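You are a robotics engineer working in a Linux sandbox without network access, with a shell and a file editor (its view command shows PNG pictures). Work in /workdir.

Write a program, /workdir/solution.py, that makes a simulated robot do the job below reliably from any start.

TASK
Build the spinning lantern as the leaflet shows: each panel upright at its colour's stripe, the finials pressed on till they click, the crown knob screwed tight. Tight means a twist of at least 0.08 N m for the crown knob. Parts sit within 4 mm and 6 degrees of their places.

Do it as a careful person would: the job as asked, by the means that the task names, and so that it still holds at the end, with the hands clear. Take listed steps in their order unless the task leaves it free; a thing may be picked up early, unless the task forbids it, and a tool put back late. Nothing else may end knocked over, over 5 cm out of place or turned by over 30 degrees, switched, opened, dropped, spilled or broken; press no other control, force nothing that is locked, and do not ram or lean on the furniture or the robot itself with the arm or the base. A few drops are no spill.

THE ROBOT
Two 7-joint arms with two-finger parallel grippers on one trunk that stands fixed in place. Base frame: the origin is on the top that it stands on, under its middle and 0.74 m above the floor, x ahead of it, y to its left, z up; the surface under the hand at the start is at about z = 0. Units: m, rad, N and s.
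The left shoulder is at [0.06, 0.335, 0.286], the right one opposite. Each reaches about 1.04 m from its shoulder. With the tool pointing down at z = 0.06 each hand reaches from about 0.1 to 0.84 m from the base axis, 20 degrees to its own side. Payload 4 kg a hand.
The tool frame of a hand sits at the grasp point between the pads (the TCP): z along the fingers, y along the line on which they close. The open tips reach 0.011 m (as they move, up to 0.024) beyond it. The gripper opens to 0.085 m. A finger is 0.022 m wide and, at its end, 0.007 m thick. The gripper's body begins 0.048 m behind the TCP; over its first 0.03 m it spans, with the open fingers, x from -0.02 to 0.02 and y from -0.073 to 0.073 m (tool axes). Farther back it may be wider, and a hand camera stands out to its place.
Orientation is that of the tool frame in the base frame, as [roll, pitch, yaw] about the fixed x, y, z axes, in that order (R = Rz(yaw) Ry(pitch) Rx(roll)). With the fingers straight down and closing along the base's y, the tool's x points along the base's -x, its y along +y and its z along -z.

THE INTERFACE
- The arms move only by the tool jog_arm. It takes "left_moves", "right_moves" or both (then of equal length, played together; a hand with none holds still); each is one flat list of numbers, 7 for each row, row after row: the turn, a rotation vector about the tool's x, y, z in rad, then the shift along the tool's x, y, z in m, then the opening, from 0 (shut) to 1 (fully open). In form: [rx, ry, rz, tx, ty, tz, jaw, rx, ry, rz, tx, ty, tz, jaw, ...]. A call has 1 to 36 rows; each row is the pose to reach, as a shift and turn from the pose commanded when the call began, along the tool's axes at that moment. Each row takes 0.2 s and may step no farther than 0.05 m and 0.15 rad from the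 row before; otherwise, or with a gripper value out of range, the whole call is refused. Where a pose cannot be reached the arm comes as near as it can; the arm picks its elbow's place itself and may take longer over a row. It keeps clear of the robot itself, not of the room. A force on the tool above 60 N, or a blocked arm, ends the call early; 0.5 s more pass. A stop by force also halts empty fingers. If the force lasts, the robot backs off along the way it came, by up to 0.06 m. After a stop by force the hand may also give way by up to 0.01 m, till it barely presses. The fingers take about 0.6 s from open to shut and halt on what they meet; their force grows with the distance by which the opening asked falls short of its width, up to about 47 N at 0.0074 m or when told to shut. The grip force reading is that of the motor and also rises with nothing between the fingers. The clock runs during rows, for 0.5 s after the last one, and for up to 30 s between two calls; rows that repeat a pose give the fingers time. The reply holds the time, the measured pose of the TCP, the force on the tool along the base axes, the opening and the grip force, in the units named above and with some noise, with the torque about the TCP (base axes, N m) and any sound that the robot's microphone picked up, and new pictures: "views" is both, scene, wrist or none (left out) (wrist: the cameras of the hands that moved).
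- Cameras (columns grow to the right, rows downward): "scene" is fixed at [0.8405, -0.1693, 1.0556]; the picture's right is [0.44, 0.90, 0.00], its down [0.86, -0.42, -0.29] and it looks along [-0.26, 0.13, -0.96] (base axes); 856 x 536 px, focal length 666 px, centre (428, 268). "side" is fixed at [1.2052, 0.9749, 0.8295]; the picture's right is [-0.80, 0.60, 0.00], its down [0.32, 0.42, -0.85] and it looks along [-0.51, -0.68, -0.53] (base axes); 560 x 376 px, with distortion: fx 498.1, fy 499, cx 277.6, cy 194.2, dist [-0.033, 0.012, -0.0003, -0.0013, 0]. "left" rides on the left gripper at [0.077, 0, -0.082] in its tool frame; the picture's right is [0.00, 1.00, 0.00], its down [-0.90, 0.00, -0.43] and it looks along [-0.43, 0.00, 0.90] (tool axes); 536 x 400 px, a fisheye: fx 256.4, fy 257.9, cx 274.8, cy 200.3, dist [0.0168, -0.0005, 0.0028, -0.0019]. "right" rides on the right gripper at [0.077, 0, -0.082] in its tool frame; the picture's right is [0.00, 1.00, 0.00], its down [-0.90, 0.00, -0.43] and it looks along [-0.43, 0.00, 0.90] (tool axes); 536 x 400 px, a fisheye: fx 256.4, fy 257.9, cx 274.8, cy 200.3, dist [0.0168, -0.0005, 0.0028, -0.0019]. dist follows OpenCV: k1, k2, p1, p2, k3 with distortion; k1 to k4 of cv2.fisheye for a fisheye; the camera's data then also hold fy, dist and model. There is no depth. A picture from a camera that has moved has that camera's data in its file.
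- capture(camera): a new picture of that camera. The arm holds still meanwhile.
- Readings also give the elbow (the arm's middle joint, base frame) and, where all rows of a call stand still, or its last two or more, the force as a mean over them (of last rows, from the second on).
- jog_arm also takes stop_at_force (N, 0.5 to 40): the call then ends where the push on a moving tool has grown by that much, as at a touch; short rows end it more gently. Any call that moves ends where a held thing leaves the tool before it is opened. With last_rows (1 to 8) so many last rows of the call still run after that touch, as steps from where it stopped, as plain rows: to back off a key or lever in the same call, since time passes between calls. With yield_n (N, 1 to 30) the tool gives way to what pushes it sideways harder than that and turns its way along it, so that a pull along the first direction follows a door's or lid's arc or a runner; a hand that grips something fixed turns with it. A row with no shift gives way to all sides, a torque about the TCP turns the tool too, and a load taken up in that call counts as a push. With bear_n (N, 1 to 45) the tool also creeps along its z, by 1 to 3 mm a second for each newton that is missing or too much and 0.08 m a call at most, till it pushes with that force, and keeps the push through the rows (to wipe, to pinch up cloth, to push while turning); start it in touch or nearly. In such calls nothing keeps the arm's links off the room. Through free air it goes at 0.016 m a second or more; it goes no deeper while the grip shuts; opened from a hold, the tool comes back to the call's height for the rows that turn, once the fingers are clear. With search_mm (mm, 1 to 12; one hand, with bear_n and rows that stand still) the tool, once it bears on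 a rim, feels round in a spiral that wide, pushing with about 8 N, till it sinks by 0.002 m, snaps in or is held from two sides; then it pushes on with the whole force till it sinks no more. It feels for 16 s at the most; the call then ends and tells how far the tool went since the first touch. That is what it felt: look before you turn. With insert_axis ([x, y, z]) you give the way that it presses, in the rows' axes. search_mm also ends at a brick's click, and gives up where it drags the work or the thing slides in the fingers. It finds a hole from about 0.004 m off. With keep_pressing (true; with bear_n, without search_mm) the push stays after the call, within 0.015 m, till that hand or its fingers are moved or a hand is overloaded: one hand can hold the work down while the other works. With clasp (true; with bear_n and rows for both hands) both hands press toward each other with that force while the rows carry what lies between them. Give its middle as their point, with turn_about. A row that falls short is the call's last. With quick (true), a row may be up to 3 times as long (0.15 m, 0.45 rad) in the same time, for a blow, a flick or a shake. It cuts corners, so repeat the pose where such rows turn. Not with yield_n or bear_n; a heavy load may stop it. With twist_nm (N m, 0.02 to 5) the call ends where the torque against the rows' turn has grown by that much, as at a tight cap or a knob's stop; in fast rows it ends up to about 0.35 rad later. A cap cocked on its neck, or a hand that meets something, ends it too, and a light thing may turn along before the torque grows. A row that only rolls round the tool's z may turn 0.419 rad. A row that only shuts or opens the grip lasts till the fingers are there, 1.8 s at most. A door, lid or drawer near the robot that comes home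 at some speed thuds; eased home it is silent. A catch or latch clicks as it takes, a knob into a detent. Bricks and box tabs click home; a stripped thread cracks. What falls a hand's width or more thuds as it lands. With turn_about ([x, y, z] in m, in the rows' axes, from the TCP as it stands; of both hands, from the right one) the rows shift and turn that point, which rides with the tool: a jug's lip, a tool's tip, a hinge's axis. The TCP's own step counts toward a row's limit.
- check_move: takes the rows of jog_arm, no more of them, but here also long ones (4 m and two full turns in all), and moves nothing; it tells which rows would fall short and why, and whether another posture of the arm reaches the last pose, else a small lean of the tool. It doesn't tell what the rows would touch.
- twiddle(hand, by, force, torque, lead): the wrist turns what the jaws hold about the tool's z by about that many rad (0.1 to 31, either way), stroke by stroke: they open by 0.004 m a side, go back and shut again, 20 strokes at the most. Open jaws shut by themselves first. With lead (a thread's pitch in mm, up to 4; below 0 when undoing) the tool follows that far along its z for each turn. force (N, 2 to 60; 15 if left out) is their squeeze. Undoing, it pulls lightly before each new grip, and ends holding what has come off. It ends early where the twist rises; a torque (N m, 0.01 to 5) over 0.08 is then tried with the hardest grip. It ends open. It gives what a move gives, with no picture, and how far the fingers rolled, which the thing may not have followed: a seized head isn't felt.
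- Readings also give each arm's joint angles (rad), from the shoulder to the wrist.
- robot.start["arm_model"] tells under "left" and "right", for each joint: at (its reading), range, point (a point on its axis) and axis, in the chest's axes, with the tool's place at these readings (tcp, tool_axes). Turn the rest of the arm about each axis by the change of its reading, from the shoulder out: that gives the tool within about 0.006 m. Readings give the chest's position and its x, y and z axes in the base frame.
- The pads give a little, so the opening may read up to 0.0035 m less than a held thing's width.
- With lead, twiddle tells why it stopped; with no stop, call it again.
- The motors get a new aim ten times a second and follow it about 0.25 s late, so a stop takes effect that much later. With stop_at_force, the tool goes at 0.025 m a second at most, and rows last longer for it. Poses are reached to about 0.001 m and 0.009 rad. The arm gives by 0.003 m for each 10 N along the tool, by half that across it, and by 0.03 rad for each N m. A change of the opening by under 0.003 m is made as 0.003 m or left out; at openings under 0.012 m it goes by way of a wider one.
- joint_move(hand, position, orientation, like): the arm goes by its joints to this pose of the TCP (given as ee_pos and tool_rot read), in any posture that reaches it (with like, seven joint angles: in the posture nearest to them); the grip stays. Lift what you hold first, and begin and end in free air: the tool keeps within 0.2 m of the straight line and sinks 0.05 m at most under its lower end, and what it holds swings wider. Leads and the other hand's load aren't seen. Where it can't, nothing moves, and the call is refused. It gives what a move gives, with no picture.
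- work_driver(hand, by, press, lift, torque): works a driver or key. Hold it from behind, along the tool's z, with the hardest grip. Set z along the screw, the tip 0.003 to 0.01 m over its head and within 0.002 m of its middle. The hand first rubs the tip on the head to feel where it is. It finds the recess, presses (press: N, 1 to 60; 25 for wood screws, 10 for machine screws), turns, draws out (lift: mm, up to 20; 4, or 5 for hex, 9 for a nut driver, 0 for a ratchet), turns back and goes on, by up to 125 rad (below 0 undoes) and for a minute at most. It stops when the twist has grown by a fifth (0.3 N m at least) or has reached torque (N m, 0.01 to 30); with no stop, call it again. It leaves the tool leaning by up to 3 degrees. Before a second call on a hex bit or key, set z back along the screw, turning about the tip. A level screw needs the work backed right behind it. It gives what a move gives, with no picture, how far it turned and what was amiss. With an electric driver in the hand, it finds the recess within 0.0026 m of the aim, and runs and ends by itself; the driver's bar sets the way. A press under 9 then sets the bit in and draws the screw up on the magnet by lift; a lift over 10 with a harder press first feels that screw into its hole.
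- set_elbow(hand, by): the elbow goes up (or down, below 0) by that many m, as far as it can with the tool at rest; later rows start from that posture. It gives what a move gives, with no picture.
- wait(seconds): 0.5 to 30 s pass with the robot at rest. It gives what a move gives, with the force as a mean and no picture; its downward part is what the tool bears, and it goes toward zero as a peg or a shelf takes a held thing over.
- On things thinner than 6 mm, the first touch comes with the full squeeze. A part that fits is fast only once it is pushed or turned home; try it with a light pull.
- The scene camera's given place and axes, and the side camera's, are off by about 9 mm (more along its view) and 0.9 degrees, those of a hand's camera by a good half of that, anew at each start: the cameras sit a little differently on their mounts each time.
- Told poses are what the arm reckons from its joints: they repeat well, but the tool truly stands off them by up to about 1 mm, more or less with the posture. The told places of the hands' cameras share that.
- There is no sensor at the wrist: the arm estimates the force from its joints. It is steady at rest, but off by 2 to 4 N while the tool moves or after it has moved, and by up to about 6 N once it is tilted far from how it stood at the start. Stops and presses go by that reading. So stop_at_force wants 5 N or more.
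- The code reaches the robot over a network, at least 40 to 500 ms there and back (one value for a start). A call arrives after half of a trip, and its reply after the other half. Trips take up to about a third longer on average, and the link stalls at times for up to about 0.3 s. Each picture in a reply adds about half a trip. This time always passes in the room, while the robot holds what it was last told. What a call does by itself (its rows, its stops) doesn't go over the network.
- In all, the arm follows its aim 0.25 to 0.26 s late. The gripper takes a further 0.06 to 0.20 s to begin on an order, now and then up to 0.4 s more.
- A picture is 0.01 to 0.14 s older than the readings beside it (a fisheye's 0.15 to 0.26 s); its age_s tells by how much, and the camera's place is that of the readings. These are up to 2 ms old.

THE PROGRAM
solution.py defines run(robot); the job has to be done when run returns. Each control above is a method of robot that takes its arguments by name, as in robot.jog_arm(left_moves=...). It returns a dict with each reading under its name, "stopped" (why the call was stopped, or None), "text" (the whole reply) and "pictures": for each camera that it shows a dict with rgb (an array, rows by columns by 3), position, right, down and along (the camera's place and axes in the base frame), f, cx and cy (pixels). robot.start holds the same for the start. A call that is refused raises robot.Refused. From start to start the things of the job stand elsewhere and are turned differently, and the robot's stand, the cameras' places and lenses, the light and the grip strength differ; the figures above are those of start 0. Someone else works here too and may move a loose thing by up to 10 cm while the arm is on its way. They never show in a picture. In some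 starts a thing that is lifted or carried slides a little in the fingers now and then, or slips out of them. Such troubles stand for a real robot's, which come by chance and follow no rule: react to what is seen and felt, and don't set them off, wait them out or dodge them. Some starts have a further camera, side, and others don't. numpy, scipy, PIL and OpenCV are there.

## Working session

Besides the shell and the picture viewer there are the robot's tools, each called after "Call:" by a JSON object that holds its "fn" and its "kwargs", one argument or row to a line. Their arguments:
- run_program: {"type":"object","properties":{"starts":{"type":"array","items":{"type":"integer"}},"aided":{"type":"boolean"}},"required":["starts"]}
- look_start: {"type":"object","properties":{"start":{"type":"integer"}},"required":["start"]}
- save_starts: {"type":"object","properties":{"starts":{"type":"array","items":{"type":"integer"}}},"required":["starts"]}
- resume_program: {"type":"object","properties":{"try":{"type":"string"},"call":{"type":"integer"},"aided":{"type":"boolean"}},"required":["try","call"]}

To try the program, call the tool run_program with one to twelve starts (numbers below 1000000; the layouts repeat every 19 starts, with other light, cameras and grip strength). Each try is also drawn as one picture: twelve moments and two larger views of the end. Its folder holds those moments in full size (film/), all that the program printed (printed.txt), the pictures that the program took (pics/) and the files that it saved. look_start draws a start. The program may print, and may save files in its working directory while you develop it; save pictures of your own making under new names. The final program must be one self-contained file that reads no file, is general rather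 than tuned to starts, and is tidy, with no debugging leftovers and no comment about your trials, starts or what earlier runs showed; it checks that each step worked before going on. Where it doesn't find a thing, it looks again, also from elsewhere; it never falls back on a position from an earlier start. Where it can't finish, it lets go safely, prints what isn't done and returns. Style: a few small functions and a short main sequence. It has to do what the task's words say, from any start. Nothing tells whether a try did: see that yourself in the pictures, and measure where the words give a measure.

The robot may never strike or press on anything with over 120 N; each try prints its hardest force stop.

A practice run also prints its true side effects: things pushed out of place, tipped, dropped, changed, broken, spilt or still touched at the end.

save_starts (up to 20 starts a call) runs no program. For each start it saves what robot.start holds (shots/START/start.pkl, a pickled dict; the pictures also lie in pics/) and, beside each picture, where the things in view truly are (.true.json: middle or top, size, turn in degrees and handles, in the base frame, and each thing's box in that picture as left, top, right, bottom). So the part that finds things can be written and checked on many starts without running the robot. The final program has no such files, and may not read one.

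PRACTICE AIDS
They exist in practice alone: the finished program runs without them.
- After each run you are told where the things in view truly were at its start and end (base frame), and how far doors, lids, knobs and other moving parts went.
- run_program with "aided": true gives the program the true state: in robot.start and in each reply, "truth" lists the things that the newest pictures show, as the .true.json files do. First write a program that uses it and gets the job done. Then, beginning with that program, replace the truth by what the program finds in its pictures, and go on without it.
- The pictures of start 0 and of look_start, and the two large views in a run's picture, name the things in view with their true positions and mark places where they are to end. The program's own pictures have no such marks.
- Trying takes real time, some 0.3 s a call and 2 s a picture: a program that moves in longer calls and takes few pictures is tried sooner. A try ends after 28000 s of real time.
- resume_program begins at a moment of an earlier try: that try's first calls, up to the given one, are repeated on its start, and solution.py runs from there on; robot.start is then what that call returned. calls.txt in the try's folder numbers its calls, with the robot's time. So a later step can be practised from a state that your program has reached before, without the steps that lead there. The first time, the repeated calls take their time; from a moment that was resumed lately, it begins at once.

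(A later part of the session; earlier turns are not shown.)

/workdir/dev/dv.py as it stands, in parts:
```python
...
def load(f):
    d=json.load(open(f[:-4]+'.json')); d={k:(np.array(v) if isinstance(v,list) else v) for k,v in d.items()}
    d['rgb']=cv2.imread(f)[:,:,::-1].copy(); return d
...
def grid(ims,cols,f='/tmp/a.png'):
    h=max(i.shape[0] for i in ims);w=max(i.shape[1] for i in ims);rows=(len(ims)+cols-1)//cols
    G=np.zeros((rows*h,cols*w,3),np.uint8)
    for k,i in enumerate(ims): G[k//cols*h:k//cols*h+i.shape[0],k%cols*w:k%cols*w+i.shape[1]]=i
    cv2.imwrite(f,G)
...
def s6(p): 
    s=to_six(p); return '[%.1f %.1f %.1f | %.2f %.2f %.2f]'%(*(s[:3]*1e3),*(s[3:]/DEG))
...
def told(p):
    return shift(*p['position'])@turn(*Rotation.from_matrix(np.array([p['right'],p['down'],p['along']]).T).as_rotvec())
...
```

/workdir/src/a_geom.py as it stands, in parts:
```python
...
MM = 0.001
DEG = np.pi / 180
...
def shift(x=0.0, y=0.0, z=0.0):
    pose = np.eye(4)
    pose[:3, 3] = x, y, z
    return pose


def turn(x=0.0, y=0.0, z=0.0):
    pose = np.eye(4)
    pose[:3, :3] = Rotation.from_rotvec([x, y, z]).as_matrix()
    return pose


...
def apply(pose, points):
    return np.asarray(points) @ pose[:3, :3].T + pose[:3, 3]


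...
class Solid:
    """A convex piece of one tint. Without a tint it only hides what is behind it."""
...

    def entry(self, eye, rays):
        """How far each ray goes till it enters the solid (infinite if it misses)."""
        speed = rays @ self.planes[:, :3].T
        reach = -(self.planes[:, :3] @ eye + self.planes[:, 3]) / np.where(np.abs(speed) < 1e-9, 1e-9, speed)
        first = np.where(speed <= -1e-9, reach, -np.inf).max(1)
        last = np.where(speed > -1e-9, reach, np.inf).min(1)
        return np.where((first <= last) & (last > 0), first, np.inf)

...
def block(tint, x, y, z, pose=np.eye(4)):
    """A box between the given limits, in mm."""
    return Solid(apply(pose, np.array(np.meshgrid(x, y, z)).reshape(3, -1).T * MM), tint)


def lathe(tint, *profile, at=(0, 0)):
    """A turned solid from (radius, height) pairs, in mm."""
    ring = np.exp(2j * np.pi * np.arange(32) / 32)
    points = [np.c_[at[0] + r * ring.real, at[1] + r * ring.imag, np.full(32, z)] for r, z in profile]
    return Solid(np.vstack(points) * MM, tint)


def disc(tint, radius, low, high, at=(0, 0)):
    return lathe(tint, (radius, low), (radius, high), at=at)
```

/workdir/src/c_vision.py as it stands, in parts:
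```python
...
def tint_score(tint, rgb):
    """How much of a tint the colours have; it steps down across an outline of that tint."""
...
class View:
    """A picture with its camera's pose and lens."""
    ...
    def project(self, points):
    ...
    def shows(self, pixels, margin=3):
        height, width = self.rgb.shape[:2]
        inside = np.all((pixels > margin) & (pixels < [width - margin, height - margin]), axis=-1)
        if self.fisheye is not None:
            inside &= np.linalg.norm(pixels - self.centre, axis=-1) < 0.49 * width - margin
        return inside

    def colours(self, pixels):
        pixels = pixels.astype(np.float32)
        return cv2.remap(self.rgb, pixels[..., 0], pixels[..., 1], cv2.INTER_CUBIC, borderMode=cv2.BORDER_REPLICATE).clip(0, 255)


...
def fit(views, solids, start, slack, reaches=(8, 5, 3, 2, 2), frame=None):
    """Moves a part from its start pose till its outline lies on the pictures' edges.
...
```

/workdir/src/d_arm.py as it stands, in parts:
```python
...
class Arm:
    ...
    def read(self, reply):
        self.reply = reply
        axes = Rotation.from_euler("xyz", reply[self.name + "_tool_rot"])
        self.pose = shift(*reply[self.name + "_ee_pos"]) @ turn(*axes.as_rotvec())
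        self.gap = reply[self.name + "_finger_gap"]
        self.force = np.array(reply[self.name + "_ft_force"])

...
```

```bash
cd /workdir && cat src/c_vision.py src/d_arm.py dev/ld.py dev/dv.py dev/dbg.py
```

```text
# ---------------------------------------------------------------- pictures

GAMMA = 2.2


def tint_score(tint, rgb):
    """How much of a tint the colours have; it steps down across an outline of that tint."""
    r, g, b = np.moveaxis(rgb + 12.0, -1, 0)
    if tint == "red":
        return (r - g) / (r + g)
    if tint == "green":
        return (2 * g - r - b) / (2 * g + r + b) * 1.5
    if tint == "blue":
        return (2 * b - r - g) / (2 * b + r + g)
    if tint in ("gold", "yellow"):
        return (g - b) / (g + b)
    if tint == "white":
        return np.minimum(np.minimum(r, g), b) / np.maximum(np.maximum(r, g), b)
    if tint == "bright":
        return np.log(r + g + b) / 2
    return -np.log(r + g + b) / 2


class View:
    """A picture with its camera's pose and lens."""

    def __init__(self, picture, pose):
        self.rgb, self.pose = picture["rgb"].astype(np.float32), pose
        self.focal = np.array([picture["f"], picture.get("fy", picture["f"])])
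        self.centre = np.array([picture["cx"], picture["cy"]])
        self.fisheye = picture["dist"] if picture.get("model") == "fisheye" else None
        self.blockers = []

    def project(self, points):
        local = (points - self.pose[:3, 3]) @ self.pose[:3, :3]
        if self.fisheye is None:
            return local[..., :2] / local[..., 2:] * self.focal + self.centre
        off = np.hypot(local[..., 0], local[..., 1]) + 1e-12
        angle = np.arctan2(off, local[..., 2]).clip(0, 1.45)
        bent = angle * np.polyval(np.r_[self.fisheye[::-1], 1], angle ** 2)
        return local[..., :2] * (bent / off)[..., None] * self.focal + self.centre

    def shows(self, pixels, margin=3):
        height, width = self.rgb.shape[:2]
        inside = np.all((pixels > margin) & (pixels < [width - margin, height - margin]), axis=-1)
        if self.fisheye is not None:
            inside &= np.linalg.norm(pixels - self.centre, axis=-1) < 0.49 * width - margin
        return inside

    def colours(self, pixels):
        pixels = pixels.astype(np.float32)
        return cv2.remap(self.rgb, pixels[..., 0], pixels[..., 1], cv2.INTER_CUBIC, borderMode=cv2.BORDER_REPLICATE).clip(0, 255)


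def outline(view, solids, pose):
    """The visible outline of a part: points in its own frame, their tints and their normals in the picture."""
    eye = apply(inv(pose), view.pose[:3, 3])
    pixel = 1 / view.focal[0]
    rims = [(solid, *solid.rim(eye, 2.5 * pixel)) for solid in solids if solid.tint]
    owner = np.concatenate([[solids.index(solid)] * len(points) for solid, points, _ in rims])
    points, out = (np.vstack([rim[k] for rim in rims]) for k in (1, 2))
    tints = np.array([solid.tint or "" for solid in solids])[owner]
    rays, depth = unit(points - eye), np.linalg.norm(points - eye, axis=1)
    inner, outer = rays - 0.3 * pixel * out, rays + 2 * pixel * out
    keep = np.ones(len(points), bool)
    for k, solid in enumerate(solids):
        hidden = solid.entry(eye, inner) < depth - 0.6 * MM
        beside = solid.entry(eye, outer)
        keep &= (owner == k) | ~(hidden | (beside < depth - 2 * MM) | (np.isfinite(beside) & (tints == solid.tint)))
    for others, where in view.blockers:
        local = inv(where) @ pose
        for solid in others:
            for probe in (rays - 2 * pixel * out, outer):
                keep &= solid.entry(apply(local, eye), probe @ local[:3, :3].T) > depth + 2 * MM
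    pixels = view.project(apply(pose, points))
    ahead = view.project(apply(pose, points + 0.1 * MM * np.cross(rays, out))) - pixels
    normals = unit(ahead[:, ::-1] * [1, -1])
    normals *= np.sign(np.sum(normals * (view.project(apply(pose, points + 0.1 * MM * out)) - pixels), 1))[:, None]
    keep &= view.shows(pixels)
    return points[keep], tints[keep], pixels[keep], normals[keep]


def find_edges(view, tints, pixels, normals, reach):
    """For each outline pixel, the offset along its normal to the best edge of its tint, and that edge's weight."""
    offsets = np.arange(-reach - 2.5, reach + 2.75, 0.5)
    line = pixels[:, None] + offsets[:, None] * normals[:, None]
    sideways = normals[:, None, ::-1] * [1, -1]
    colours = sum(view.colours(line + k * sideways) for k in (-1, 0, 1)) / 3
    scores = np.zeros(colours.shape[:2])
    for tint in set(tints):
        scores[tints == tint] = tint_score(tint, colours[tints == tint])
    contrast = scores[:, :-6] - scores[:, 6:]
    light = 255 * (colours / 255) ** GAMMA
    step = unit(light[:, :-6] - light[:, 6:])[:, 2:-2]
    rise = light[:, 2:-4] - light[:, 4:-2]
    before, slope, after = (np.sum(rise[:, 2 + k:rise.shape[1] - 2 + k] * step, -1) for k in (-1, 0, 1))
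    sharp = np.linalg.norm(colours[:, 4:-6] - colours[:, 6:-4], axis=-1)
    peak = (slope >= before) & (slope >= after) & (slope > 0)
    weight = np.clip(contrast[:, 2:-2] / 0.12, 0, 1) * np.clip(sharp / 8, 0, 1) * peak
    merit = weight * np.sqrt(np.clip(contrast[:, 2:-2], 0, 0.4)) / (1 + (offsets[5:-5] / reach) ** 2)
    best = np.arange(len(pixels)), merit.argmax(1)
    fine = 0.25 * (after - before)[best] / np.maximum((2 * slope - before - after)[best], 1e-6)
    return offsets[5:-5][best[1]] + fine.clip(-0.25, 0.25), weight[best]


class Fit:
    """A fitted pose, and the share of the outline that the pictures bear out."""

    def __init__(self, pose, support, count):
        self.pose, self.support, self.count = pose, support, count


def fit(views, solids, start, slack, reaches=(8, 5, 3, 2, 2), frame=None):
    """Moves a part from its start pose till its outline lies on the pictures' edges.

    slack gives how far it is free to go along and about the axes of frame (by default its own).
    """
    frame = start if frame is None else frame
    slack = np.asarray(slack, float)
    local = inv(frame) @ start

    def pose_at(x):
        return frame @ from_six(x * slack) @ local

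    x, found = np.zeros(6), []
    for reach in reaches:
        found = []
        for view in views:
            points, tints, pixels, normals = outline(view, solids, pose_at(x))
            if len(points):
                offsets, weights = find_edges(view, tints, pixels, normals, reach)
                found.append((view, points, normals, pixels + offsets[:, None] * normals, weights))
        if not found:
            return Fit(start, 0.0, 0)

        def misfit(pose):
            return np.concatenate([np.sum((v.project(apply(pose, p)) - goal) * n, 1) for v, p, n, goal, _ in found])

        weights = np.concatenate([f[4] for f in found])
        errors = misfit(pose_at(x))
        slopes = np.array([misfit(pose_at(x + 0.01 * axis)) - errors for axis in np.eye(6)]).T / 0.01
        step = np.zeros(6)
        for scale in np.geomspace(reach, max(0.15 * reach, 0.4), 6):
            trust = weights / (1 + ((errors + slopes @ step) / scale) ** 2) ** 2 / max(1, 0.25 * reach) ** 2
            step = -np.linalg.solve(slopes.T * trust @ slopes + np.eye(6), slopes.T @ (trust * errors) + x)
        x += step
    support = np.mean(weights / (1 + misfit(pose_at(x)) ** 4))
    return Fit(pose_at(x), float(support), len(weights))


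# ---------------------------------------------------------------- arms

WIDEST = 0.085
DOWN = turn(y=np.pi)
MOUNT = shift(0.077, 0, -0.0815) @ turn(y=-25.5 * DEG) @ turn(z=np.pi / 2)


def hand_pose(position, yaw, pitch=0.0):
    """The fingers down, the camera at yaw 0 on the robot's side; pitch swings the wrist away from the camera's side."""
    return shift(*position) @ turn(z=yaw) @ turn(y=pitch) @ DOWN


def hand_yaw(pose):
    return yaw_of(pose @ DOWN)


class Arm:
    """One arm with its gripper and camera."""

    def __init__(self, robot, name):
        self.robot, self.name = robot, name
        self.side = 1 if name == "left" else -1
        self.shoulder = np.array([0.06, 0.335 * self.side, 0.286])
        self.correction = np.eye(4)
        self.read(robot.start)
        self.aim, self.opening = self.pose, WIDEST

    def read(self, reply):
        self.reply = reply
        axes = Rotation.from_euler("xyz", reply[self.name + "_tool_rot"])
        self.pose = shift(*reply[self.name + "_ee_pos"]) @ turn(*axes.as_rotvec())
        self.gap = reply[self.name + "_finger_gap"]
        self.force = np.array(reply[self.name + "_ft_force"])

    def bearing(self, pose):
        return np.arctan2(*(pose[:3, 3] - self.shoulder)[1::-1])

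    def twist(self, pose):
        """How far the wrist is from the middle of its travel at this pose."""
        return wrap(hand_yaw(pose) - self.bearing(pose) - np.pi)

    def play(self, poses, **options):
        """Runs through the poses; tells why it stopped early, if it did."""
        rows = [np.r_[to_six(inv(self.aim) @ pose)[[3, 4, 5, 0, 1, 2]], self.opening / WIDEST] for pose in poses]
        self.read(self.robot.jog_arm(**{self.name + "_moves": np.concatenate(rows).tolist()}, **options))
        self.aim = self.pose if self.reply["stopped"] or "bear_n" in options else poses[-1]
        return self.reply["stopped"]

    def path(self, start, goal, step):
        """Poses along a straight line, with the wrist turning the way that stays within its travel."""
        yaw = self.twist(goal) - self.twist(start) + self.bearing(goal) - self.bearing(start)
        lean = to_six(inv(start) @ turn(z=-yaw) @ goal)[3:]
        line = goal[:3, 3] - start[:3, 3]
        count = int(max(np.linalg.norm(line) / step, (abs(yaw) + np.linalg.norm(lean)) / 0.145)) + 1
        poses = []
        for part in np.arange(1, count + 1) / count:
            poses.append(turn(z=yaw * part) @ start @ turn(*lean * part))
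            poses[-1][:3, 3] = start[:3, 3] + line * part
        return poses

    def move(self, *goals, step=0.045, **options):
        poses = [self.aim]
        for goal in goals:
            poses += self.path(poses[-1], goal, step)
        for first in range(1, len(poses), 20):
            if self.play(poses[first:first + 20], **options):
                break
        return self.reply["stopped"]

    def grip(self, opening):
        self.opening = float(np.clip(opening, 0, WIDEST))
        self.play([self.aim])

    def snap(self):
        return View(self.robot.capture(camera=self.name)["pictures"][self.name], self.correction)

import os
for f in ('src/a_geom.py','src/b_parts.py','src/c_vision.py','src/d_arm.py','dev/dv.py'):
    if os.path.exists('/workdir/'+f): exec(open('/workdir/'+f).read())
# offline helpers; exec'd after the src parts
import json,glob,pickle,sys
def load(f):
    d=json.load(open(f[:-4]+'.json')); d={k:(np.array(v) if isinstance(v,list) else v) for k,v in d.items()}
    d['rgb']=cv2.imread(f)[:,:,::-1].copy(); return d
def overlay(view,items,size=420,pad=12,label='',box=None,edges=False):
    outs=[outline(view,s,p) for s,p in items]
    allp=np.vstack([o[2] for o in outs]+([view.project(p[:3,3])[None] for s,p in items] if not sum(len(o[2]) for o in outs) else []))
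    lo,hi=(allp.min(0)-pad,allp.max(0)+pad) if box is None else (np.array(box[:2]),np.array(box[2:]))
    c=(lo+hi)/2; sc=size/max(hi-lo)
    M=np.array([[sc,0,size/2-sc*c[0]],[0,sc,size/2-sc*c[1]]])
    im=cv2.warpAffine(view.rgb.astype(np.uint8)[:,:,::-1],M,(size,size),flags=cv2.INTER_CUBIC)
    for o in outs:
        if not len(o[2]): continue
        off,w=find_edges(view,o[1],o[2],o[3],2)
        for p,e,ww in zip(o[2],off,w):
            q=(p*sc+M[:,2]); cv2.circle(im,(int(q[0]*16),int(q[1]*16)),16,(255,255,0) if ww>.4 and abs(e)<1 else (255,0,255),-1,cv2.LINE_AA,4)
    cv2.putText(im,label,(3,14),0,0.45,(0,0,0),3);cv2.putText(im,label,(3,14),0,0.45,(255,255,255),1)
    return im
def grid(ims,cols,f='/tmp/a.png'):
    h=max(i.shape[0] for i in ims);w=max(i.shape[1] for i in ims);rows=(len(ims)+cols-1)//cols
    G=np.zeros((rows*h,cols*w,3),np.uint8)
    for k,i in enumerate(ims): G[k//cols*h:k//cols*h+i.shape[0],k%cols*w:k%cols*w+i.shape[1]]=i
    cv2.imwrite(f,G)
def plane(view,o,ex,ey,w,h,res,g=0.005):
    u=np.arange(-w,w,res); v=np.arange(h,-h,-res)
    P=o+u[None,:,None]*ex+v[:,None,None]*ey
    im=view.colours(view.project(P)).astype(np.uint8)[:,:,::-1].copy()
    for k in range(-int(w/g),int(w/g)+1):
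        for j in range(-int(h/g),int(h/g)+1):
            x,y=int(round((k*g+w)/res)),int(round((h-j*g)/res))
            cv2.circle(im,(x,y),1 if (k%2 or j%2) else 2,(255,255,0) if k and j else (255,0,255),-1)
    return im
def s6(p): 
    s=to_six(p); return '[%.1f %.1f %.1f | %.2f %.2f %.2f]'%(*(s[:3]*1e3),*(s[3:]/DEG))
def A(*a): return np.array(a,float)
np.set_printoptions(precision=3,suppress=True,linewidth=200)
def told(p):
    return shift(*p['position'])@turn(*Rotation.from_matrix(np.array([p['right'],p['down'],p['along']]).T).as_rotvec())
CORR0={'left':from_six(np.r_[A(.243,-.7,1.26)*1e-3,A(.397,.127,.043)*DEG]),'right':from_six(np.r_[A(-1.543,5.927,11.44)*1e-3,A(-.36,-.318,.443)*DEG])}
def V0(f):
    p=load('/workdir/runs/'+f+'.png'); return View(p,told(p)@CORR0[f.split('_')[-1]])
def VS(s): return View(s['pic'],s['pose']@MOUNT@CORR0[s['hand']])
def tune(fn,par,groups,free=None,its=(4,3,2,2),prior=1.5):
    """groups: [views,pose,slack]"""
    from scipy.spatial import cKDTree
    names=free or list(par); p0=np.array([par[k] for k in names],float); p=p0.copy()
    mk=lambda p: fn(**{**par,**dict(zip(names,p))})
    xs=[np.zeros(6) for g in groups]
    for g in groups:
        g.append(fit(g[0],mk(p),g[1],g[2]).pose)
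    for g,x in zip(groups,xs): x[:]=to_six(inv(g[1])@g[3])/g[2]
    for reach in its:
        M=mk(p);E=[]
        for gi,g in enumerate(groups):
            for v in g[0]:
                pts,ti,px,n=outline(v,M,g[1]@from_six(xs[gi]*g[2])); off,w=find_edges(v,ti,px,n,reach); E.append((gi,v,px+off[:,None]*n,w,px,n))
        def res(z):
            M=mk(z[:len(p)]);o=[]
            for gi,v,goal,w,px0,n0 in E:
                g=groups[gi]; pts,ti,px,n=outline(v,M,g[1]@from_six(z[len(p)+6*gi:len(p)+6*gi+6]*g[2]))
                d,j=cKDTree(np.c_[px,n*3]).query(np.c_[px0,n0*3]); o.append(np.sum((px[j]-goal)*n[j],1)*(d<2.5))
            return np.concatenate(o)
        z=np.r_[p,np.concatenate(xs)]; w=np.concatenate([e[3] for e in E]); r=res(z)
        hs=np.r_[np.full(len(p),.15),np.concatenate([np.minimum(1,np.array([2e-4]*3+[3e-3]*3)/g[2]) for g in groups])]
        J=np.array([(res(z+h*a)-res(z-h*a))/2/h for h,a in zip(hs,np.eye(len(z)))]).T
        W=np.r_[np.full(len(p),1/prior**2),np.ones(6*len(groups))]; z0=np.r_[p0,np.zeros(6*len(groups))];st=np.zeros(len(z))
        for sc in(reach,1.5,1,.7,.7):
            t=w/(1+((r+J@st)/sc)**2)**2
            st=-np.linalg.solve(J.T*t@J+np.diag(W),J.T@(t*r)+W*(z-z0))
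        z+=st;p=z[:len(p)];xs=list(z[len(p):].reshape(-1,6))
    print(fn.__name__,{k:round(float(v),2) for k,v in zip(names,p)})
    ims=[]
    for g,x in zip(groups,xs):
        g[3]=g[1]@from_six(x*g[2]); print('   ',s6(g[3]),round(fit(g[0],mk(p),g[3],g[2],reaches=(2,)).support,2))
        ims+=[overlay(v,[(mk(p),g[3])],size=290) for v in g[0]]
    return ims

import pickle, time
def A(*a): return np.array(a,float)
def s6(p): 
    s=to_six(p); return '[%.1f %.1f %.1f | %.2f %.2f %.2f]'%(*(s[:3]*1e3),*(s[3:]/DEG))
np.set_printoptions(precision=4,suppress=True,linewidth=200)
SHOTS=[]
def shot(H,label):
    pic=H.robot.capture(camera=H.name)['pictures'][H.name]
    SHOTS.append(dict(label=label,pic=pic,pose=H.pose,gap=H.gap,hand=H.name,q=H.reply[H.name+'_joint angles']))
    pickle.dump(SHOTS,open('shots.pkl','wb'))
def st(H,label=''):
    print(H.name[0],label,'t',H.reply['time'],'p',H.pose[:3,3],'err',s6(inv(H.aim)@H.pose),'gap',H.gap,H.reply[H.name+'_gripper_force'],'F',H.force,'q7',H.reply[H.name+'_joint angles'][6],H.reply['stopped'] or '',H.reply.get('sound',''))
```

```bash
cd /workdir && cat /tmp/t2.py; cat dev/mont.py; sed -n '/^def run/,$p' solution.py; ls shots/0 shots/0/pics; cat shots/0/pics/*scene.true.json | head -c 3500
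```

```text
for f in ('src/a_geom.py','src/c_vision.py','src/d_arm.py','dev/dv.py'): exec(open('/workdir/'+f).read())
S=pickle.load(open('/workdir/runs/004_start0/shots.pkl','rb'))
print([(i,s['hand'][0],s['label']) for i,s in enumerate(S)])
M=np.array([to_six(inv(MOUNT)@inv(s['pose'])@View(s['pic']).told) for s in S])*1e3
print(M.mean(0),M.std(0))
def plinth(L=42,a=61,b=75,s=55.5,h=6):
    return [block(t,(a,b),(-L,L),(25.99,26),turn(z=k*np.pi/2)) for k,t in enumerate(('bright','green','blue','red'))]
P0=shift(.578,-.002,0)@turn(z=-10*DEG)
CORR={}
for h in ('left','right'):
    V=[View(s['pic']) for s in S if s['hand']==h and s['label']=='cal']
    F=[fit([v],plinth(),P0,[.01,.01,.01,.05,.05,.05],reaches=(10,8,5,3,2,2)) for v in V]
    print([round(f.support,2) for f in F])
    pts=np.array([[x,y,.026] for x in(-.07,.07) for y in (-.07,.07)])
    seen=[apply(inv(v.told)@f.pose,pts) for v,f in zip(V,F)]
    def res(x): return np.concatenate([(apply(v.told@from_six(x[:6]),s)-apply(shift(*x[6:9])@turn(z=x[9]),pts)).ravel()*1e3 for v,s in zip(V,seen)])
    for zfix in (0,1):
        r=least_squares(lambda x:np.r_[res(x),x[8]*1e5*zfix,x[2]*10],np.r_[np.zeros(6),.578,0,0,-.17],x_scale=.001)
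        print(h,r.x[:3]*1e3,r.x[3:6]/DEG,r.x[6:9]*1e3,r.x[9]/DEG,'rms',res(r.x).std()); 
    print(res(r.x).reshape(-1,4,3).mean(1))
    CORR[h]=from_six(r.x[:6])
pickle.dump(CORR,open('/workdir/dev/corr0.pkl','wb'))
ims=[cv2.resize(s['pic']['rgb'][:,:,::-1],None,fx=1.1,fy=1.1) for s in S if s['label'].endswith(('side','held')) and 'finial' not in s['label']]
grid(ims[::2]+ims[1::2],3)
import sys,cv2,numpy as np
# usage: mont.py out scale cols files...   (file may be path:x0,y0,x1,y1)
out,sc,cols=sys.argv[1],float(sys.argv[2]),int(sys.argv[3])
ims=[]
for f in sys.argv[4:]:
    c=None
    if ':' in f: f,c=f.split(':'); c=[int(v) for v in c.split(',')]
    im=cv2.imread(f)
    if c: im=im[c[1]:c[3],c[0]:c[2]]
    im=cv2.resize(im,None,fx=sc,fy=sc,interpolation=cv2.INTER_CUBIC if sc>1 else cv2.INTER_AREA)
    cv2.putText(im,f.split('/')[-1][:-4],(3,14),0,0.5,(255,0,255),1)
    ims.append(im)
h=max(i.shape[0] for i in ims);w=max(i.shape[1] for i in ims)
rows=(len(ims)+cols-1)//cols
G=np.zeros((rows*h,cols*w,3),np.uint8)
for k,i in enumerate(ims): G[k//cols*h:k//cols*h+i.shape[0],k%cols*w:k%cols*w+i.shape[1]]=i
cv2.imwrite(out,G)
def run(robot):
    L=Arm(robot,'left');R=Arm(robot,'right')
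    C=A(.578,-.002,0)
    def over(H,yaw,z,back):
        return hand_pose(C+A(0,0,z),yaw*DEG)@shift(x=-back)
    parkL=hand_pose((.45,.42,.3),100*DEG); parkR=hand_pose((.45,-.38,.3),-100*DEG)
    L.move(parkL); st(L)
    for H,park in ((R,parkR),(L,parkL)):
        for yaw,z,back in ((20,.25,0),(90,.2,.03),(180,.2,.03),(260,.2,.03),(180,.09,.04)):
            H.move(over(H,H.side*yaw,z,back)); st(H,'cal'); shot(H,'cal')
        if H is R:
            for d in ((.001,0,0),(0,.001,0),(-.0005,0,0),(0,-.0005,0),(0,0,-.01),(0,0,-.01),(0.0003,0,0),(0,0,.02)):
                p0=H.pose; H.move(shift(*d)@H.aim); st(H,str(d)+str((H.pose-p0)[:3,3]*1e3))
        H.move(over(H,H.side*180,.25,0),park); st(H,'park')
        shot(H,'fingers'); H.grip(.03); st(H); shot(H,'fingers'); H.grip(0); st(H); shot(H,'fingers'); H.grip(.04)
    R.grip(.085)
    obs=shift(.5,-.06,.24)@turn(x=90*DEG)@turn(z=-90*DEG)@DOWN
    R.move(obs); st(R,'obs')
    for name,p,yaw,z2 in (('spindle',(.534,.159,.125),179,.36),('post',(.586,.157,.135),179,.37),('finial',(.641,.216,.034),179,.32),('roof',(.482,.391,.04),127,.32)):
        L.opening=.04 if name!='roof' else .045
        top=hand_pose((p[0],p[1],.25),yaw*DEG); g=hand_pose(p,yaw*DEG)
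        if name=='finial': top=hand_pose((p[0],p[1],.25),270*DEG); g=hand_pose(p,270*DEG)
        L.move(top,shift(z=.04)@g); L.move(g,stop_at_force=8); st(L,name); shot(L,name+' open')
        L.grip(0); st(L,'grip'); print(L.reply['text'][-300:]); shot(L,name+' gripped')
        L.move(shift(z=.03)@g,step=.01); st(L,'lift')
        show=hand_pose((.5,.0 if name!='roof' else .06,z2),270*DEG)
        L.move(shift(z=.1)@top,shift(y=.1)@show,show); st(L,'show'); shot(R,name+' side'); shot(L,name+' held')
        L.move(shift(y=.1)@show,shift(z=.1)@top,shift(z=.04)@g); L.move(g,stop_at_force=8); st(L,'back'); L.grip(.04); L.move(top)
    robot.capture(camera='side')
shots/0:
pics
start.pkl

shots/0/pics:
000_left.json
000_left.png
000_left.true.json
000_right.json
000_right.png
000_right.true.json
000_scene.json
000_scene.png
000_scene.true.json
000_side.json
000_side.png
000_side.true.json
{"time_s": 0.0, "things": [{"name": "lantern plinth", "centre": [0.578, -0.002, 0.013], "size": [0.156, 0.156, 0.026], "yaw": -10.0, "tilt": 0, "foot_top_z": [0.0, 0.026], "box": [395, 210, 515, 328]}, {"name": "battery tea light", "centre": [0.665, -0.22, 0.019], "size": [0.03, 0.03, 0.022], "yaw": 90.0, "tilt": 0, "foot_top_z": [0.008, 0.03], "box": [341, 364, 362, 385]}, {"name": "battery tea light", "centre": [0.707, -0.144, 0.015], "size": [0.03, 0.03, 0.022], "yaw": 28.0, "tilt": 20, "foot_top_z": [-0.002, 0.032], "box": [398, 367, 419, 389]}, {"name": "lantern spindle", "centre": [0.534, 0.159, 0.068], "size": [0.016, 0.016, 0.119], "yaw": 89.0, "tilt": 0, "foot_top_z": [0.008, 0.127], "box": [526, 176, 540, 206]}, {"name": "picture drum", "centre": [0.588, -0.147, 0.028], "size": [0.057, 0.054, 0.04], "yaw": -58.0, "tilt": 0, "foot_top_z": [0.008, 0.048], "box": [354, 289, 393, 329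]}, {"name": "vane wheel", "centre": [0.487, -0.19, 0.018], "size": [0.074, 0.071, 0.02], "yaw": 90.0, "tilt": 0, "foot_top_z": [0.008, 0.028], "box": [303, 247, 348, 290]}, {"name": "grooved post", "centre": [0.638, 0.156, 0.082], "size": [0.018, 0.018, 0.143], "yaw": 89.0, "tilt": 0, "foot_top_z": [0.01, 0.153], "box": [551, 226, 580, 264]}, {"name": "grooved post", "centre": [0.586, 0.157, 0.082], "size": [0.018, 0.018, 0.143], "yaw": 89.0, "tilt": 0, "foot_top_z": [0.01, 0.153], "box": [536, 196, 564, 236]}, {"name": "grooved post", "centre": [0.482, 0.16, 0.082], "size": [0.018, 0.018, 0.143], "yaw": 89.0, "tilt": 0, "foot_top_z": [0.01, 0.153], "box": [508, 138, 532, 182]}, {"name": "grooved post", "centre": [0.43, 0.161, 0.082], "size": [0.018, 0.018, 0.143], "yaw": 89.0, "tilt": 0, "foot_top_z": [0.01, 0.153], "box": [495, 111, 516, 157]}, {"name": "red lantern panel", "centre": [0.65, -0.325, 0.061], "size": [0.098, 0.003, 0.105], "yaw": 90.0, "tilt": 2, "foot_top_z": [0.008, 0.113], "box": [237, 372, 316, 412]}, {"name": "yellow lantern panel", "centre": [0.592, -0.325, 0.061], "size": [0.098, 0.003, 0.105], "yaw": 90.0, "tilt": 2, "foot_top_z": [0.008, 0.113], "box": [222, 335, 302, 378]}, {"name": "green lantern panel", "centre": [0.534, -0.325, 0.061], "size": [0.098, 0.003, 0.105], "yaw": 90.0, "tilt": 2, "foot_top_z": [0.008, 0.113], "box": [208, 299, 288, 345]}, {"name": "blue lantern panel", "centre": [0.476, -0.325, 0.061], "size": [0.098, 0.003, 0.105], "yaw": 90.0, "tilt": 2, "foot_top_z": [0.008, 0.113], "box": [195, 265, 275, 312]}, {"name": "roof frame", "centre": [0.482, 0.391, 0.023], "size": [0.133, 0.133, 0.03], "yaw": -143.0, "tilt": 5, "foot_top_z": [0.0, 0.046], "box": [584, 83, 679, 172]}, {"name": "corner finial", "centre": [0.641, 0.216,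 0.019], "size": [0.016, 0.016, 0.022], "yaw": 89.0, "tilt": 0, "foot_top_z": [0.008, 0.03], "box": [584, 240, 596, 252]}]}
```

View /workdir/start0/pics/000_scene.png

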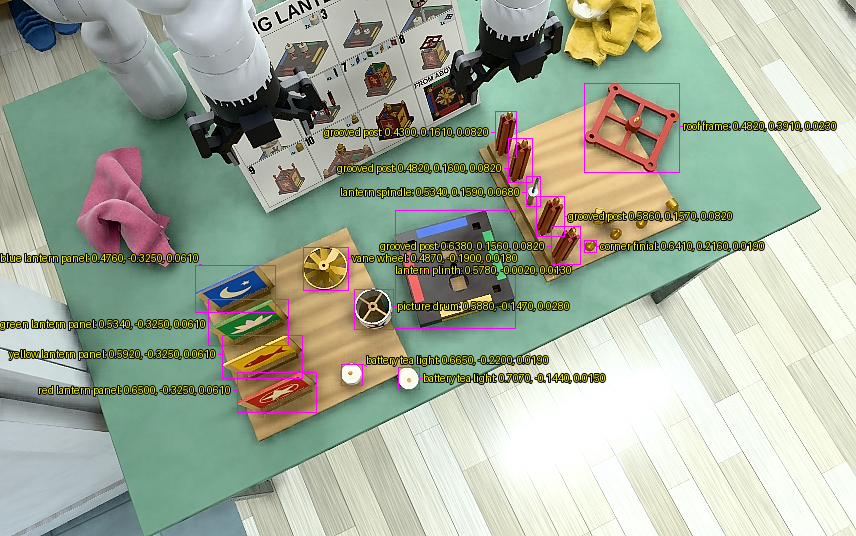

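```bash
cd /workdir && cat > /tmp/t3.py <<'EOF'
exec(open('/workdir/dev/ld.py').read())
S=pickle.load(open('/workdir/runs/004_start0/shots.pkl','rb'))
print([(i,s['hand'][0],s['label']) for i,s in enumerate(S)])
ims=[cv2.resize(S[i]['pic']['rgb'][:,:,::-1],None,fx=1.25,fy=1.25) for i in (0,2,9,11)]
grid(ims,2)
EOF
python3 /tmp/t3.py
```

```text
[(0, 'r', 'cal'), (1, 'r', 'cal'), (2, 'r', 'cal'), (3, 'r', 'cal'), (4, 'r', 'cal'), (5, 'r', 'fingers'), (6, 'r', 'fingers'), (7, 'r', 'fingers'), (8, 'l', 'cal'), (9, 'l', 'cal'), (10, 'l', 'cal'), (11, 'l', 'cal'), (12, 'l', 'cal'), (13, 'l', 'fingers'), (14, 'l', 'fingers'), (15, 'l', 'fingers'), (16, 'l', 'spindle open'), (17, 'l', 'spindle gripped'), (18, 'r', 'spindle side'), (19, 'l', 'spindle held'), (20, 'l', 'post open'), (21, 'l', 'post gripped'), (22, 'r', 'post side'), (23, 'l', 'post held'), (24, 'l', 'finial open'), (25, 'l', 'finial gripped'), (26, 'r', 'finial side'), (27, 'l', 'finial held'), (28, 'l', 'roof open'), (29, 'l', 'roof gripped'), (30, 'r', 'roof side'), (31, 'l', 'roof held')]
```

View /tmp/a.png

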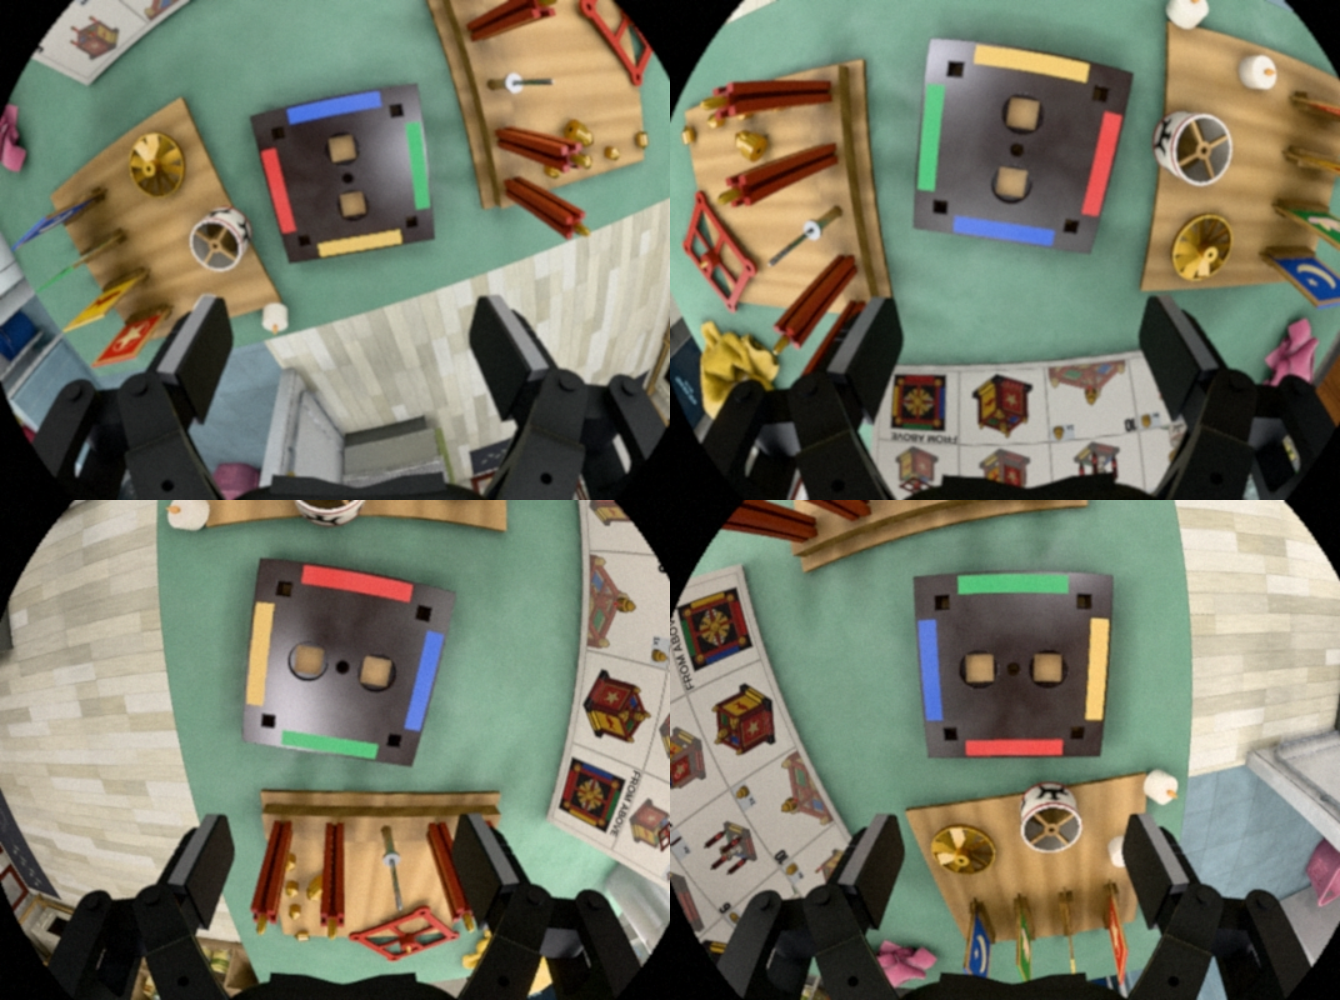

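```bash
cd /workdir && cat > src/b_parts.py <<'EOF'


# ---------------------------------------------------------------- the parts (sizes in mm, origin under the middle)

class Part:
    """A kind of part.

    slices are the heights at which it is searched for, period the turn after which it looks the same (0 if it is round),
    level the height at which it waits, and lean how far it may be tilted there.
    """

    def __init__(self, name, solids, slices, period=0, level=5, lean=1):
        self.name, self.solids, self.slices = name, solids, np.array(slices) * MM
        self.period, self.level, self.lean = period * DEG, level * MM, lean * DEG
        self.corners = np.vstack([solid.points for solid in solids])
        self.size = np.ptp(self.corners, axis=0)


QUARTERS = [turn(z=k * np.pi / 2) for k in range(4)]
STRIPES = dict(zip(("yellow", "green", "blue", "red"), QUARTERS))
CORNERS = [(55, 55), (-55, 55), (-55, -55), (55, -55)]

PLINTH = Part("plinth", [block(None, (-78, 78), (-78, 78), (0, 25.9))]
              + [block(tint, (61, 75), (-42, 42), (25.9, 26), side) for tint, side in STRIPES.items()], [25.95], 360, 0, 0.01)
LIGHT = Part("tea light", [disc("white", 15, 0, 21.5), lathe(None, (2, 21), (3.5, 26), (0.5, 34))], [8, 20], lean=12)
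SPINDLE = Part("spindle", [disc("steel", 5, 0, 59), disc("white", 8, 59, 62), lathe("steel", (2.5, 62), (2.5, 115), (1, 119))], [61], 0, 8)
DRUM = Part("drum", [disc("white", 28.5, 0, 39.9), disc("dark", 26.5, 39.9, 39.95), disc("bright", 7, 39.95, 40), disc("dark", 3, 40, 40.05)],
            [20, 39.92], lean=5)
VANE = Part("vane wheel", [disc("gold", 35, 0, 6), disc(None, 8, 0, 20), disc("dark", 3, 20, 20.05)], [4], lean=5)
POST = Part("post", [block(None, (-5, 5), (-5, 5), (0, 16)), block("red", (-9, 9), (-9, 9), (16, 127.5)),
                     lathe("gold", (3.5, 127.5), (3.5, 139), (1.9, 143))], [30, 75, 120, 135], 90, 10)
PANELS = {tint: Part(tint + " panel", [block(None, (-1.5, 1.5), (-49, 49), (0, 104.9)), block(tint, (-1.55, 1.55), (-42, 42), (7, 98)),
                                       block(tint, (-1.5, 1.5), (-49, 49), (104.9, 105))], [28, 60, 92, 104.95], 180, 8, 2)
          for tint in ("blue", "green", "yellow", "red")}
ROOF = Part("roof frame", [disc("red", 12, 0, 20), disc("gold", 3, 20, 30)]
            + [disc("red", 11.5, 0, 6, at=corner) for corner in CORNERS]
            + [block("red", x, y, (0, 6), side) for side in QUARTERS for x, y in (((49.2, 60.8), (-55, 55)), ((0, 55), (-3.5, 3.5)))],
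            [4], 90, 8, 4)
FINIAL = Part("finial", [lathe("gold", (8, 0), (8, 14), (0.7, 22))], [7])
KNOB = Part("crown knob", [disc("gold", 12.8, 0, 15), lathe("gold", (6, 15), (10.8, 25.5), (0.7, 37.5))], [10])

HAND = [block(None, (-31, 31), (-43, 43), (-100, -63)), disc(None, 39, -150, -90), disc(None, 48, -330, -150),
        block(None, (-62, -30), (-22, 22), (-118, -68)), block(None, (30, 96), (-18, 18), (-112, -76)), block(None, (30, 92), (-46, 46), (-200, -135))]


def finger_reach(gap):
    """How far the finger tips stand beyond the TCP; they swing forward as they close."""
    return 57.15 * MM * np.sqrt(1 - ((gap / 2 - 5 * MM) / (57.15 * MM)) ** 2) - 32.6 * MM


def fingers(gap):
    """Both fingers with their links, in the tool frame."""
    tip, pad = finger_reach(gap) / MM, gap / 2 / MM
    sections = ([(11, pad, pad + 7, tip), (11, pad, pad + 14, tip - 38)],
                [(14, pad + 1, pad + 22, tip - 35), (19.5, pad + 1, pad + 30, tip - 50), (19.5, 7, 63 + 0.25 * pad, -75)])
    return [Solid(apply(side, np.array([(x, y, z) for half, *ys, z in section for x in (-half, half) for y in ys]) * MM), None)
            for side in QUARTERS[::2] for section in sections]
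EOF
python3 - <<'EOF'
import re
s=open('/workdir/src/c_vision.py').read()
old=s[s.index('def tint_score'):s.index('class View')]
new='''def tint_score(tint, rgb):
    """How much of a tint the colours have; it steps down across an outline of that tint."""
    r, g, b = np.moveaxis(rgb + 12.0, -1, 0)
    if tint == "red":
        return (r - g) / (r + g)
    if tint == "green":
        return (2 * g - r - b) / (2 * g + r + b) * 1.5
    if tint == "blue":
        return (2 * b - r - g) / (2 * b + r + g)
    if tint in ("gold", "yellow"):
        return (np.minimum(r, g) - b) / (np.minimum(r, g) + b)
    if tint == "white":
        least = np.minimum(np.minimum(r, g), b)
        return 0.6 * least / np.maximum(np.maximum(r, g), b) + 0.3 * np.log(least / 255)
    return np.log((r + g + b) / 765) / (2 if tint == "bright" else -2)


'''
s=s.replace(old,new)
s=s.replace('''    contrast = scores[:, :-6] - scores[:, 6:]
''','''    contrast = scores[:, :-6] - scores[:, 6:]
    contrast[tints == "steel"] = np.abs(contrast[tints == "steel"])
''')
old=s[s.index('    keep = np.ones(len(points), bool)'):s.index('    for others, where in view.blockers')]
new='''    others = owner != np.arange(len(solids))[:, None]
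    hidden = np.where(others, [solid.entry(eye, inner) for solid in solids], np.inf).min(0) < depth - 0.6 * MM
    beside = np.where(others, [solid.entry(eye, outer) - 1e-7 * k for k, solid in enumerate(solids)], np.inf)
    alike = np.isfinite(beside.min(0)) & (palette[beside.argmin(0)] == tints)
    keep = ~(hidden | alike | (beside.min(0) < depth - 2 * MM))
'''
s=s.replace(old,new)
s=s.replace('''    tints = np.array([solid.tint or "" for solid in solids])[owner]
''','''    palette = np.array([solid.tint or "" for solid in solids])
    tints = palette[owner]
''')
open('/workdir/src/c_vision.py','w').write(s)
EOF
cat > src/c_zfind.py <<'EOF'


# ---------------------------------------------------------------- searching

TABLE = np.array([[0.36, -0.56], [0.78, 0.62]])
CELL = 2 * MM
LIKENESS = {"red": (0.2, 0.4), "green": (0.2, 0.35), "blue": (0.1, 0.3), "yellow": (0.17, 0.32), "gold": (0.2, 0.4),
            "white": (0.25, 0.45), "dark": (0.3, 0.55)}


def tint_map(views, tint, points):
    """How like the tint the points look, as a mean over the views that show them."""
    total, weight = 0.0, 1e-6
    for view in views:
        pixels = view.project(points)
        shown = view.shows(pixels) / np.linalg.norm(points - view.pose[:3, 3], axis=-1)
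        total = total + shown * np.interp(tint_score(tint, view.colours(pixels)), LIKENESS[tint], (0, 1))
        weight = weight + shown
    return (total / weight).astype(np.float32)


def stencil(part, height, tint, yaw):
    """The part's cross-section in that tint, less a band round it; it sums to zero."""
    half = int(np.hypot(*part.size[:2]) / 2 / CELL) + 6
    x, y = np.mgrid[-half:half + 1, -half:half + 1] * CELL
    points = apply(turn(z=-yaw), np.dstack([x, y, np.full_like(x, height)]))
    inside = np.any([solid.distance(points) <= 0 for solid in part.solids if solid.tint == tint], axis=0)
    near, far = (cv2.dilate(inside.astype(np.uint8), cv2.getStructuringElement(cv2.MORPH_ELLIPSE, (size, size))) for size in (3, 9))
    return (inside / inside.sum() - (far - near) / np.sum(far - near)).astype(np.float32)


def likely_places(views, part, zone, count):
    """Rough upright poses where the pictures look most like the part, best first."""
    x, y = np.mgrid[zone[0, 0]:zone[1, 0]:CELL, zone[0, 1]:zone[1, 1]:CELL]
    maps = {(height, tint): tint_map(views, tint, np.dstack([x, y, np.full_like(x, part.level + height)]))
            for height in part.slices for tint in {solid.tint for solid in part.solids if solid.tint in LIKENESS and solid.spans(height)}}
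    yaws = np.arange(0, part.period or 1e-3, 10 * DEG)
    scores = np.array([np.mean([cv2.filter2D(likeness, -1, stencil(part, *key, yaw), borderType=cv2.BORDER_CONSTANT)
                                for key, likeness in maps.items()], axis=0) for yaw in yaws])
    best, places = scores.max(0), []
    while len(places) < count and best.max() > 0.08:
        cell = np.unravel_index(best.argmax(), best.shape)
        places.append((shift(x[cell], y[cell], part.level) @ turn(z=yaws[scores[:, cell[0], cell[1]].argmax()]), best[cell]))
        best[np.hypot(x - x[cell], y - y[cell]) < 0.7 * part.size[:2].max()] = 0
    return places
EOF
python3 - <<'EOF'
s=open('/workdir/src/a_geom.py').read()
s=s.replace('''    def entry(self, eye, rays):''','''    def spans(self, height):
        return self.points[:, 2].min() <= height <= self.points[:, 2].max()

    def distance(self, points):
        """How far the points are outside, at least."""
        return (points @ self.planes[:, :3].T + self.planes[:, 3]).max(-1)

    def entry(self, eye, rays):''')
open('/workdir/src/a_geom.py','w').write(s)
EOF
cat > dev/ld.py <<'EOF'
import os,glob as _g
for f in sorted(_g.glob('/workdir/src/*.py'))+['/workdir/dev/dv.py']:
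    exec(compile(open(f).read(),f,'exec'))
EOF
cat > /tmp/t4.py <<'EOF'
exec(open('/workdir/dev/ld.py').read())
import time
for k in range(19):
    st=pickle.load(open(f'/workdir/shots/{k}/start.pkl','rb'))
    tr=json.load(open(f'/workdir/shots/{k}/pics/000_scene.true.json'))['things']
    t=[x for x in tr if 'plinth' in x['name']][0]
    p=st['pictures']['scene']; v=View(p,told(p))
    t0=time.time()
    pl=likely_places([v],PLINTH,TABLE,2)
    f=fit([v],PLINTH.solids,pl[0][0],[.01,.01,.01,.02,.02,.1])
    print(k,p.get('model'),p.get('dist'),t['centre'],t['yaw'],[(s6(a),round(float(b),2)) for a,b in pl],s6(f.pose),round(f.support,2),round(time.time()-t0,2))
EOF
python3 /tmp/t4.py
```

```text
0 None None [0.578, -0.002, 0.013] -10.0 [('[572.0 8.0 0.0 | 0.00 0.00 -10.00]', 0.63), ('[594.0 142.0 0.0 | 0.00 0.00 170.00]', 0.24)] [574.8 5.9 8.4 | 0.37 -0.08 -10.21] 0.89 1.16
1 None None [0.541, 0.108, 0.013] -58.0 [('[534.0 124.0 0.0 | 0.00 0.00 -60.00]', 0.65), ('[462.0 240.0 0.0 | 0.00 0.00 120.00]', 0.23)] [533.0 124.7 0.1 | 0.06 0.06 -57.85] 0.81 1.11
2 None None [0.605, 0.013, 0.013] 18.0 [('[602.0 8.0 0.0 | 0.00 0.00 20.00]', 0.64), ('[474.0 -36.0 0.0 | -0.00 -0.00 -160.00]', 0.22)] [602.2 8.2 -0.6 | -0.04 -0.11 18.05] 0.82 1.06
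3 None None [0.555, 0.004, 0.013] 25.0 [('[564.0 -2.0 0.0 | 0.00 0.00 30.00]', 0.55), ('[500.0 118.0 0.0 | -0.00 -0.00 -150.00]', 0.26)] [562.4 -2.2 -2.6 | -0.07 -0.32 25.18] 0.77 1.11
4 None None [0.502, 0.002, 0.013] 179.0 [('[484.0 14.0 0.0 | 0.00 0.00 180.00]', 0.67), ('[482.0 -124.0 0.0 | 0.00 0.00 0.00]', 0.22)] [486.2 13.1 9.9 | 0.71 -0.50 179.06] 0.95 1.13
5 None None [0.606, 0.013, 0.013] 74.0 [('[600.0 0.0 0.0 | 0.00 0.00 70.00]', 0.57), ('[564.0 -370.0 0.0 | 0.00 0.00 60.00]', 0.22)] [603.5 1.8 13.9 | 0.19 0.63 73.52] 0.86 1.11
6 None None [0.556, 0.081, 0.013] 177.0 [('[568.0 88.0 0.0 | 0.00 0.00 180.00]', 0.62), ('[566.0 -48.0 0.0 | 0.00 0.00 0.00]', 0.22)] [566.7 87.8 -7.2 | -0.94 -0.01 177.79] 1.0 1.11
7 None None [0.534, 0.061, 0.013] -23.0 [('[554.0 50.0 0.0 | 0.00 0.00 -20.00]', 0.65), ('[428.0 100.0 0.0 | 0.00 0.00 160.00]', 0.22)] [552.9 49.7 -6.4 | -0.13 -0.34 -22.13] 0.78 1.09
8 None None [0.513, 0.113, 0.013] -86.0 [('[520.0 114.0 0.0 | -0.00 -0.00 -90.00]', 0.53), ('[516.0 250.0 0.0 | 0.00 0.00 90.00]', 0.2)] [519.8 114.4 -3.7 | 0.30 -0.14 -85.52] 0.89 1.11
9 None None [0.503, 0.075, 0.013] -84.0 [('[502.0 64.0 0.0 | 0.00 0.00 -80.00]', 0.56), ('[484.0 200.0 0.0 | 0.00 0.00 100.00]', 0.32)] [501.7 65.0 -0.5 | -0.29 -0.01 -83.35] 0.88 1.12
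10 None None [0.552, 0.107, 0.013] -82.0 [('[556.0 108.0 0.0 | 0.00 0.00 -80.00]', 0.65), ('[532.0 242.0 0.0 | 0.00 0.00 100.00]', 0.25)] [552.9 108.7 -7.3 | 0.39 -0.30 -81.31] 0.82 1.36
11 None None [0.51, 0.009, 0.013] 100.0 [('[486.0 0.0 0.0 | 0.00 0.00 100.00]', 0.67), ('[558.0 -362.0 0.0 | 0.00 0.00 60.00]', 0.22)] [487.8 0.7 5.7 | 0.38 0.70 99.96] 0.95 1.08
12 None None [0.555, 0.077, 0.013] 89.0 [('[558.0 64.0 0.0 | 0.00 0.00 90.00]', 0.57), ('[422.0 66.0 0.0 | -0.00 -0.00 -90.00]', 0.22)] [555.9 64.3 -4.1 | -0.31 -0.07 89.79] 0.95 1.12
13 None None [0.568, 0.111, 0.013] 165.0 [('[562.0 106.0 0.0 | 0.00 0.00 170.00]', 0.62), ('[524.0 -24.0 0.0 | 0.00 0.00 -20.00]', 0.21)] [561.8 105.2 -6.4 | -0.14 -0.10 165.47] 0.89 1.12
14 None None [0.546, 0.014, 0.013] -7.0 [('[538.0 26.0 0.0 | 0.00 0.00 -10.00]', 0.62), ('[558.0 160.0 0.0 | 0.00 0.00 170.00]', 0.25)] [534.9 25.8 -6.8 | 0.58 0.18 -6.70] 0.85 1.1
15 None None [0.57, 0.019, 0.013] 165.0 [('[570.0 30.0 0.0 | 0.00 0.00 170.00]', 0.61), ('[540.0 -102.0 0.0 | 0.00 0.00 -10.00]', 0.25)] [571.9 31.7 6.8 | 0.21 0.02 165.80] 0.89 1.09
16 None None [0.499, 0.002, 0.013] 103.0 [('[500.0 4.0 0.0 | 0.00 0.00 100.00]', 0.61), ('[366.0 -22.0 0.0 | 0.00 0.00 -80.00]', 0.21)] [507.8 3.7 17.3 | 0.45 -0.13 102.86] 0.99 1.1
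17 None None [0.498, -0.002, 0.013] 90.0 [('[482.0 2.0 0.0 | 0.00 0.00 90.00]', 0.69), ('[482.0 -134.0 0.0 | -0.00 -0.00 -90.00]', 0.22)] [482.8 2.1 10.7 | 0.26 0.23 91.33] 0.85 1.13
18 None None [0.493, 0.022, 0.013] 101.0 [('[496.0 20.0 0.0 | 0.00 0.00 100.00]', 0.68), ('[520.0 -112.0 0.0 | 0.00 0.00 -80.00]', 0.24)] [495.1 20.6 0.6 | 0.14 0.09 101.16] 0.96 1.1
```

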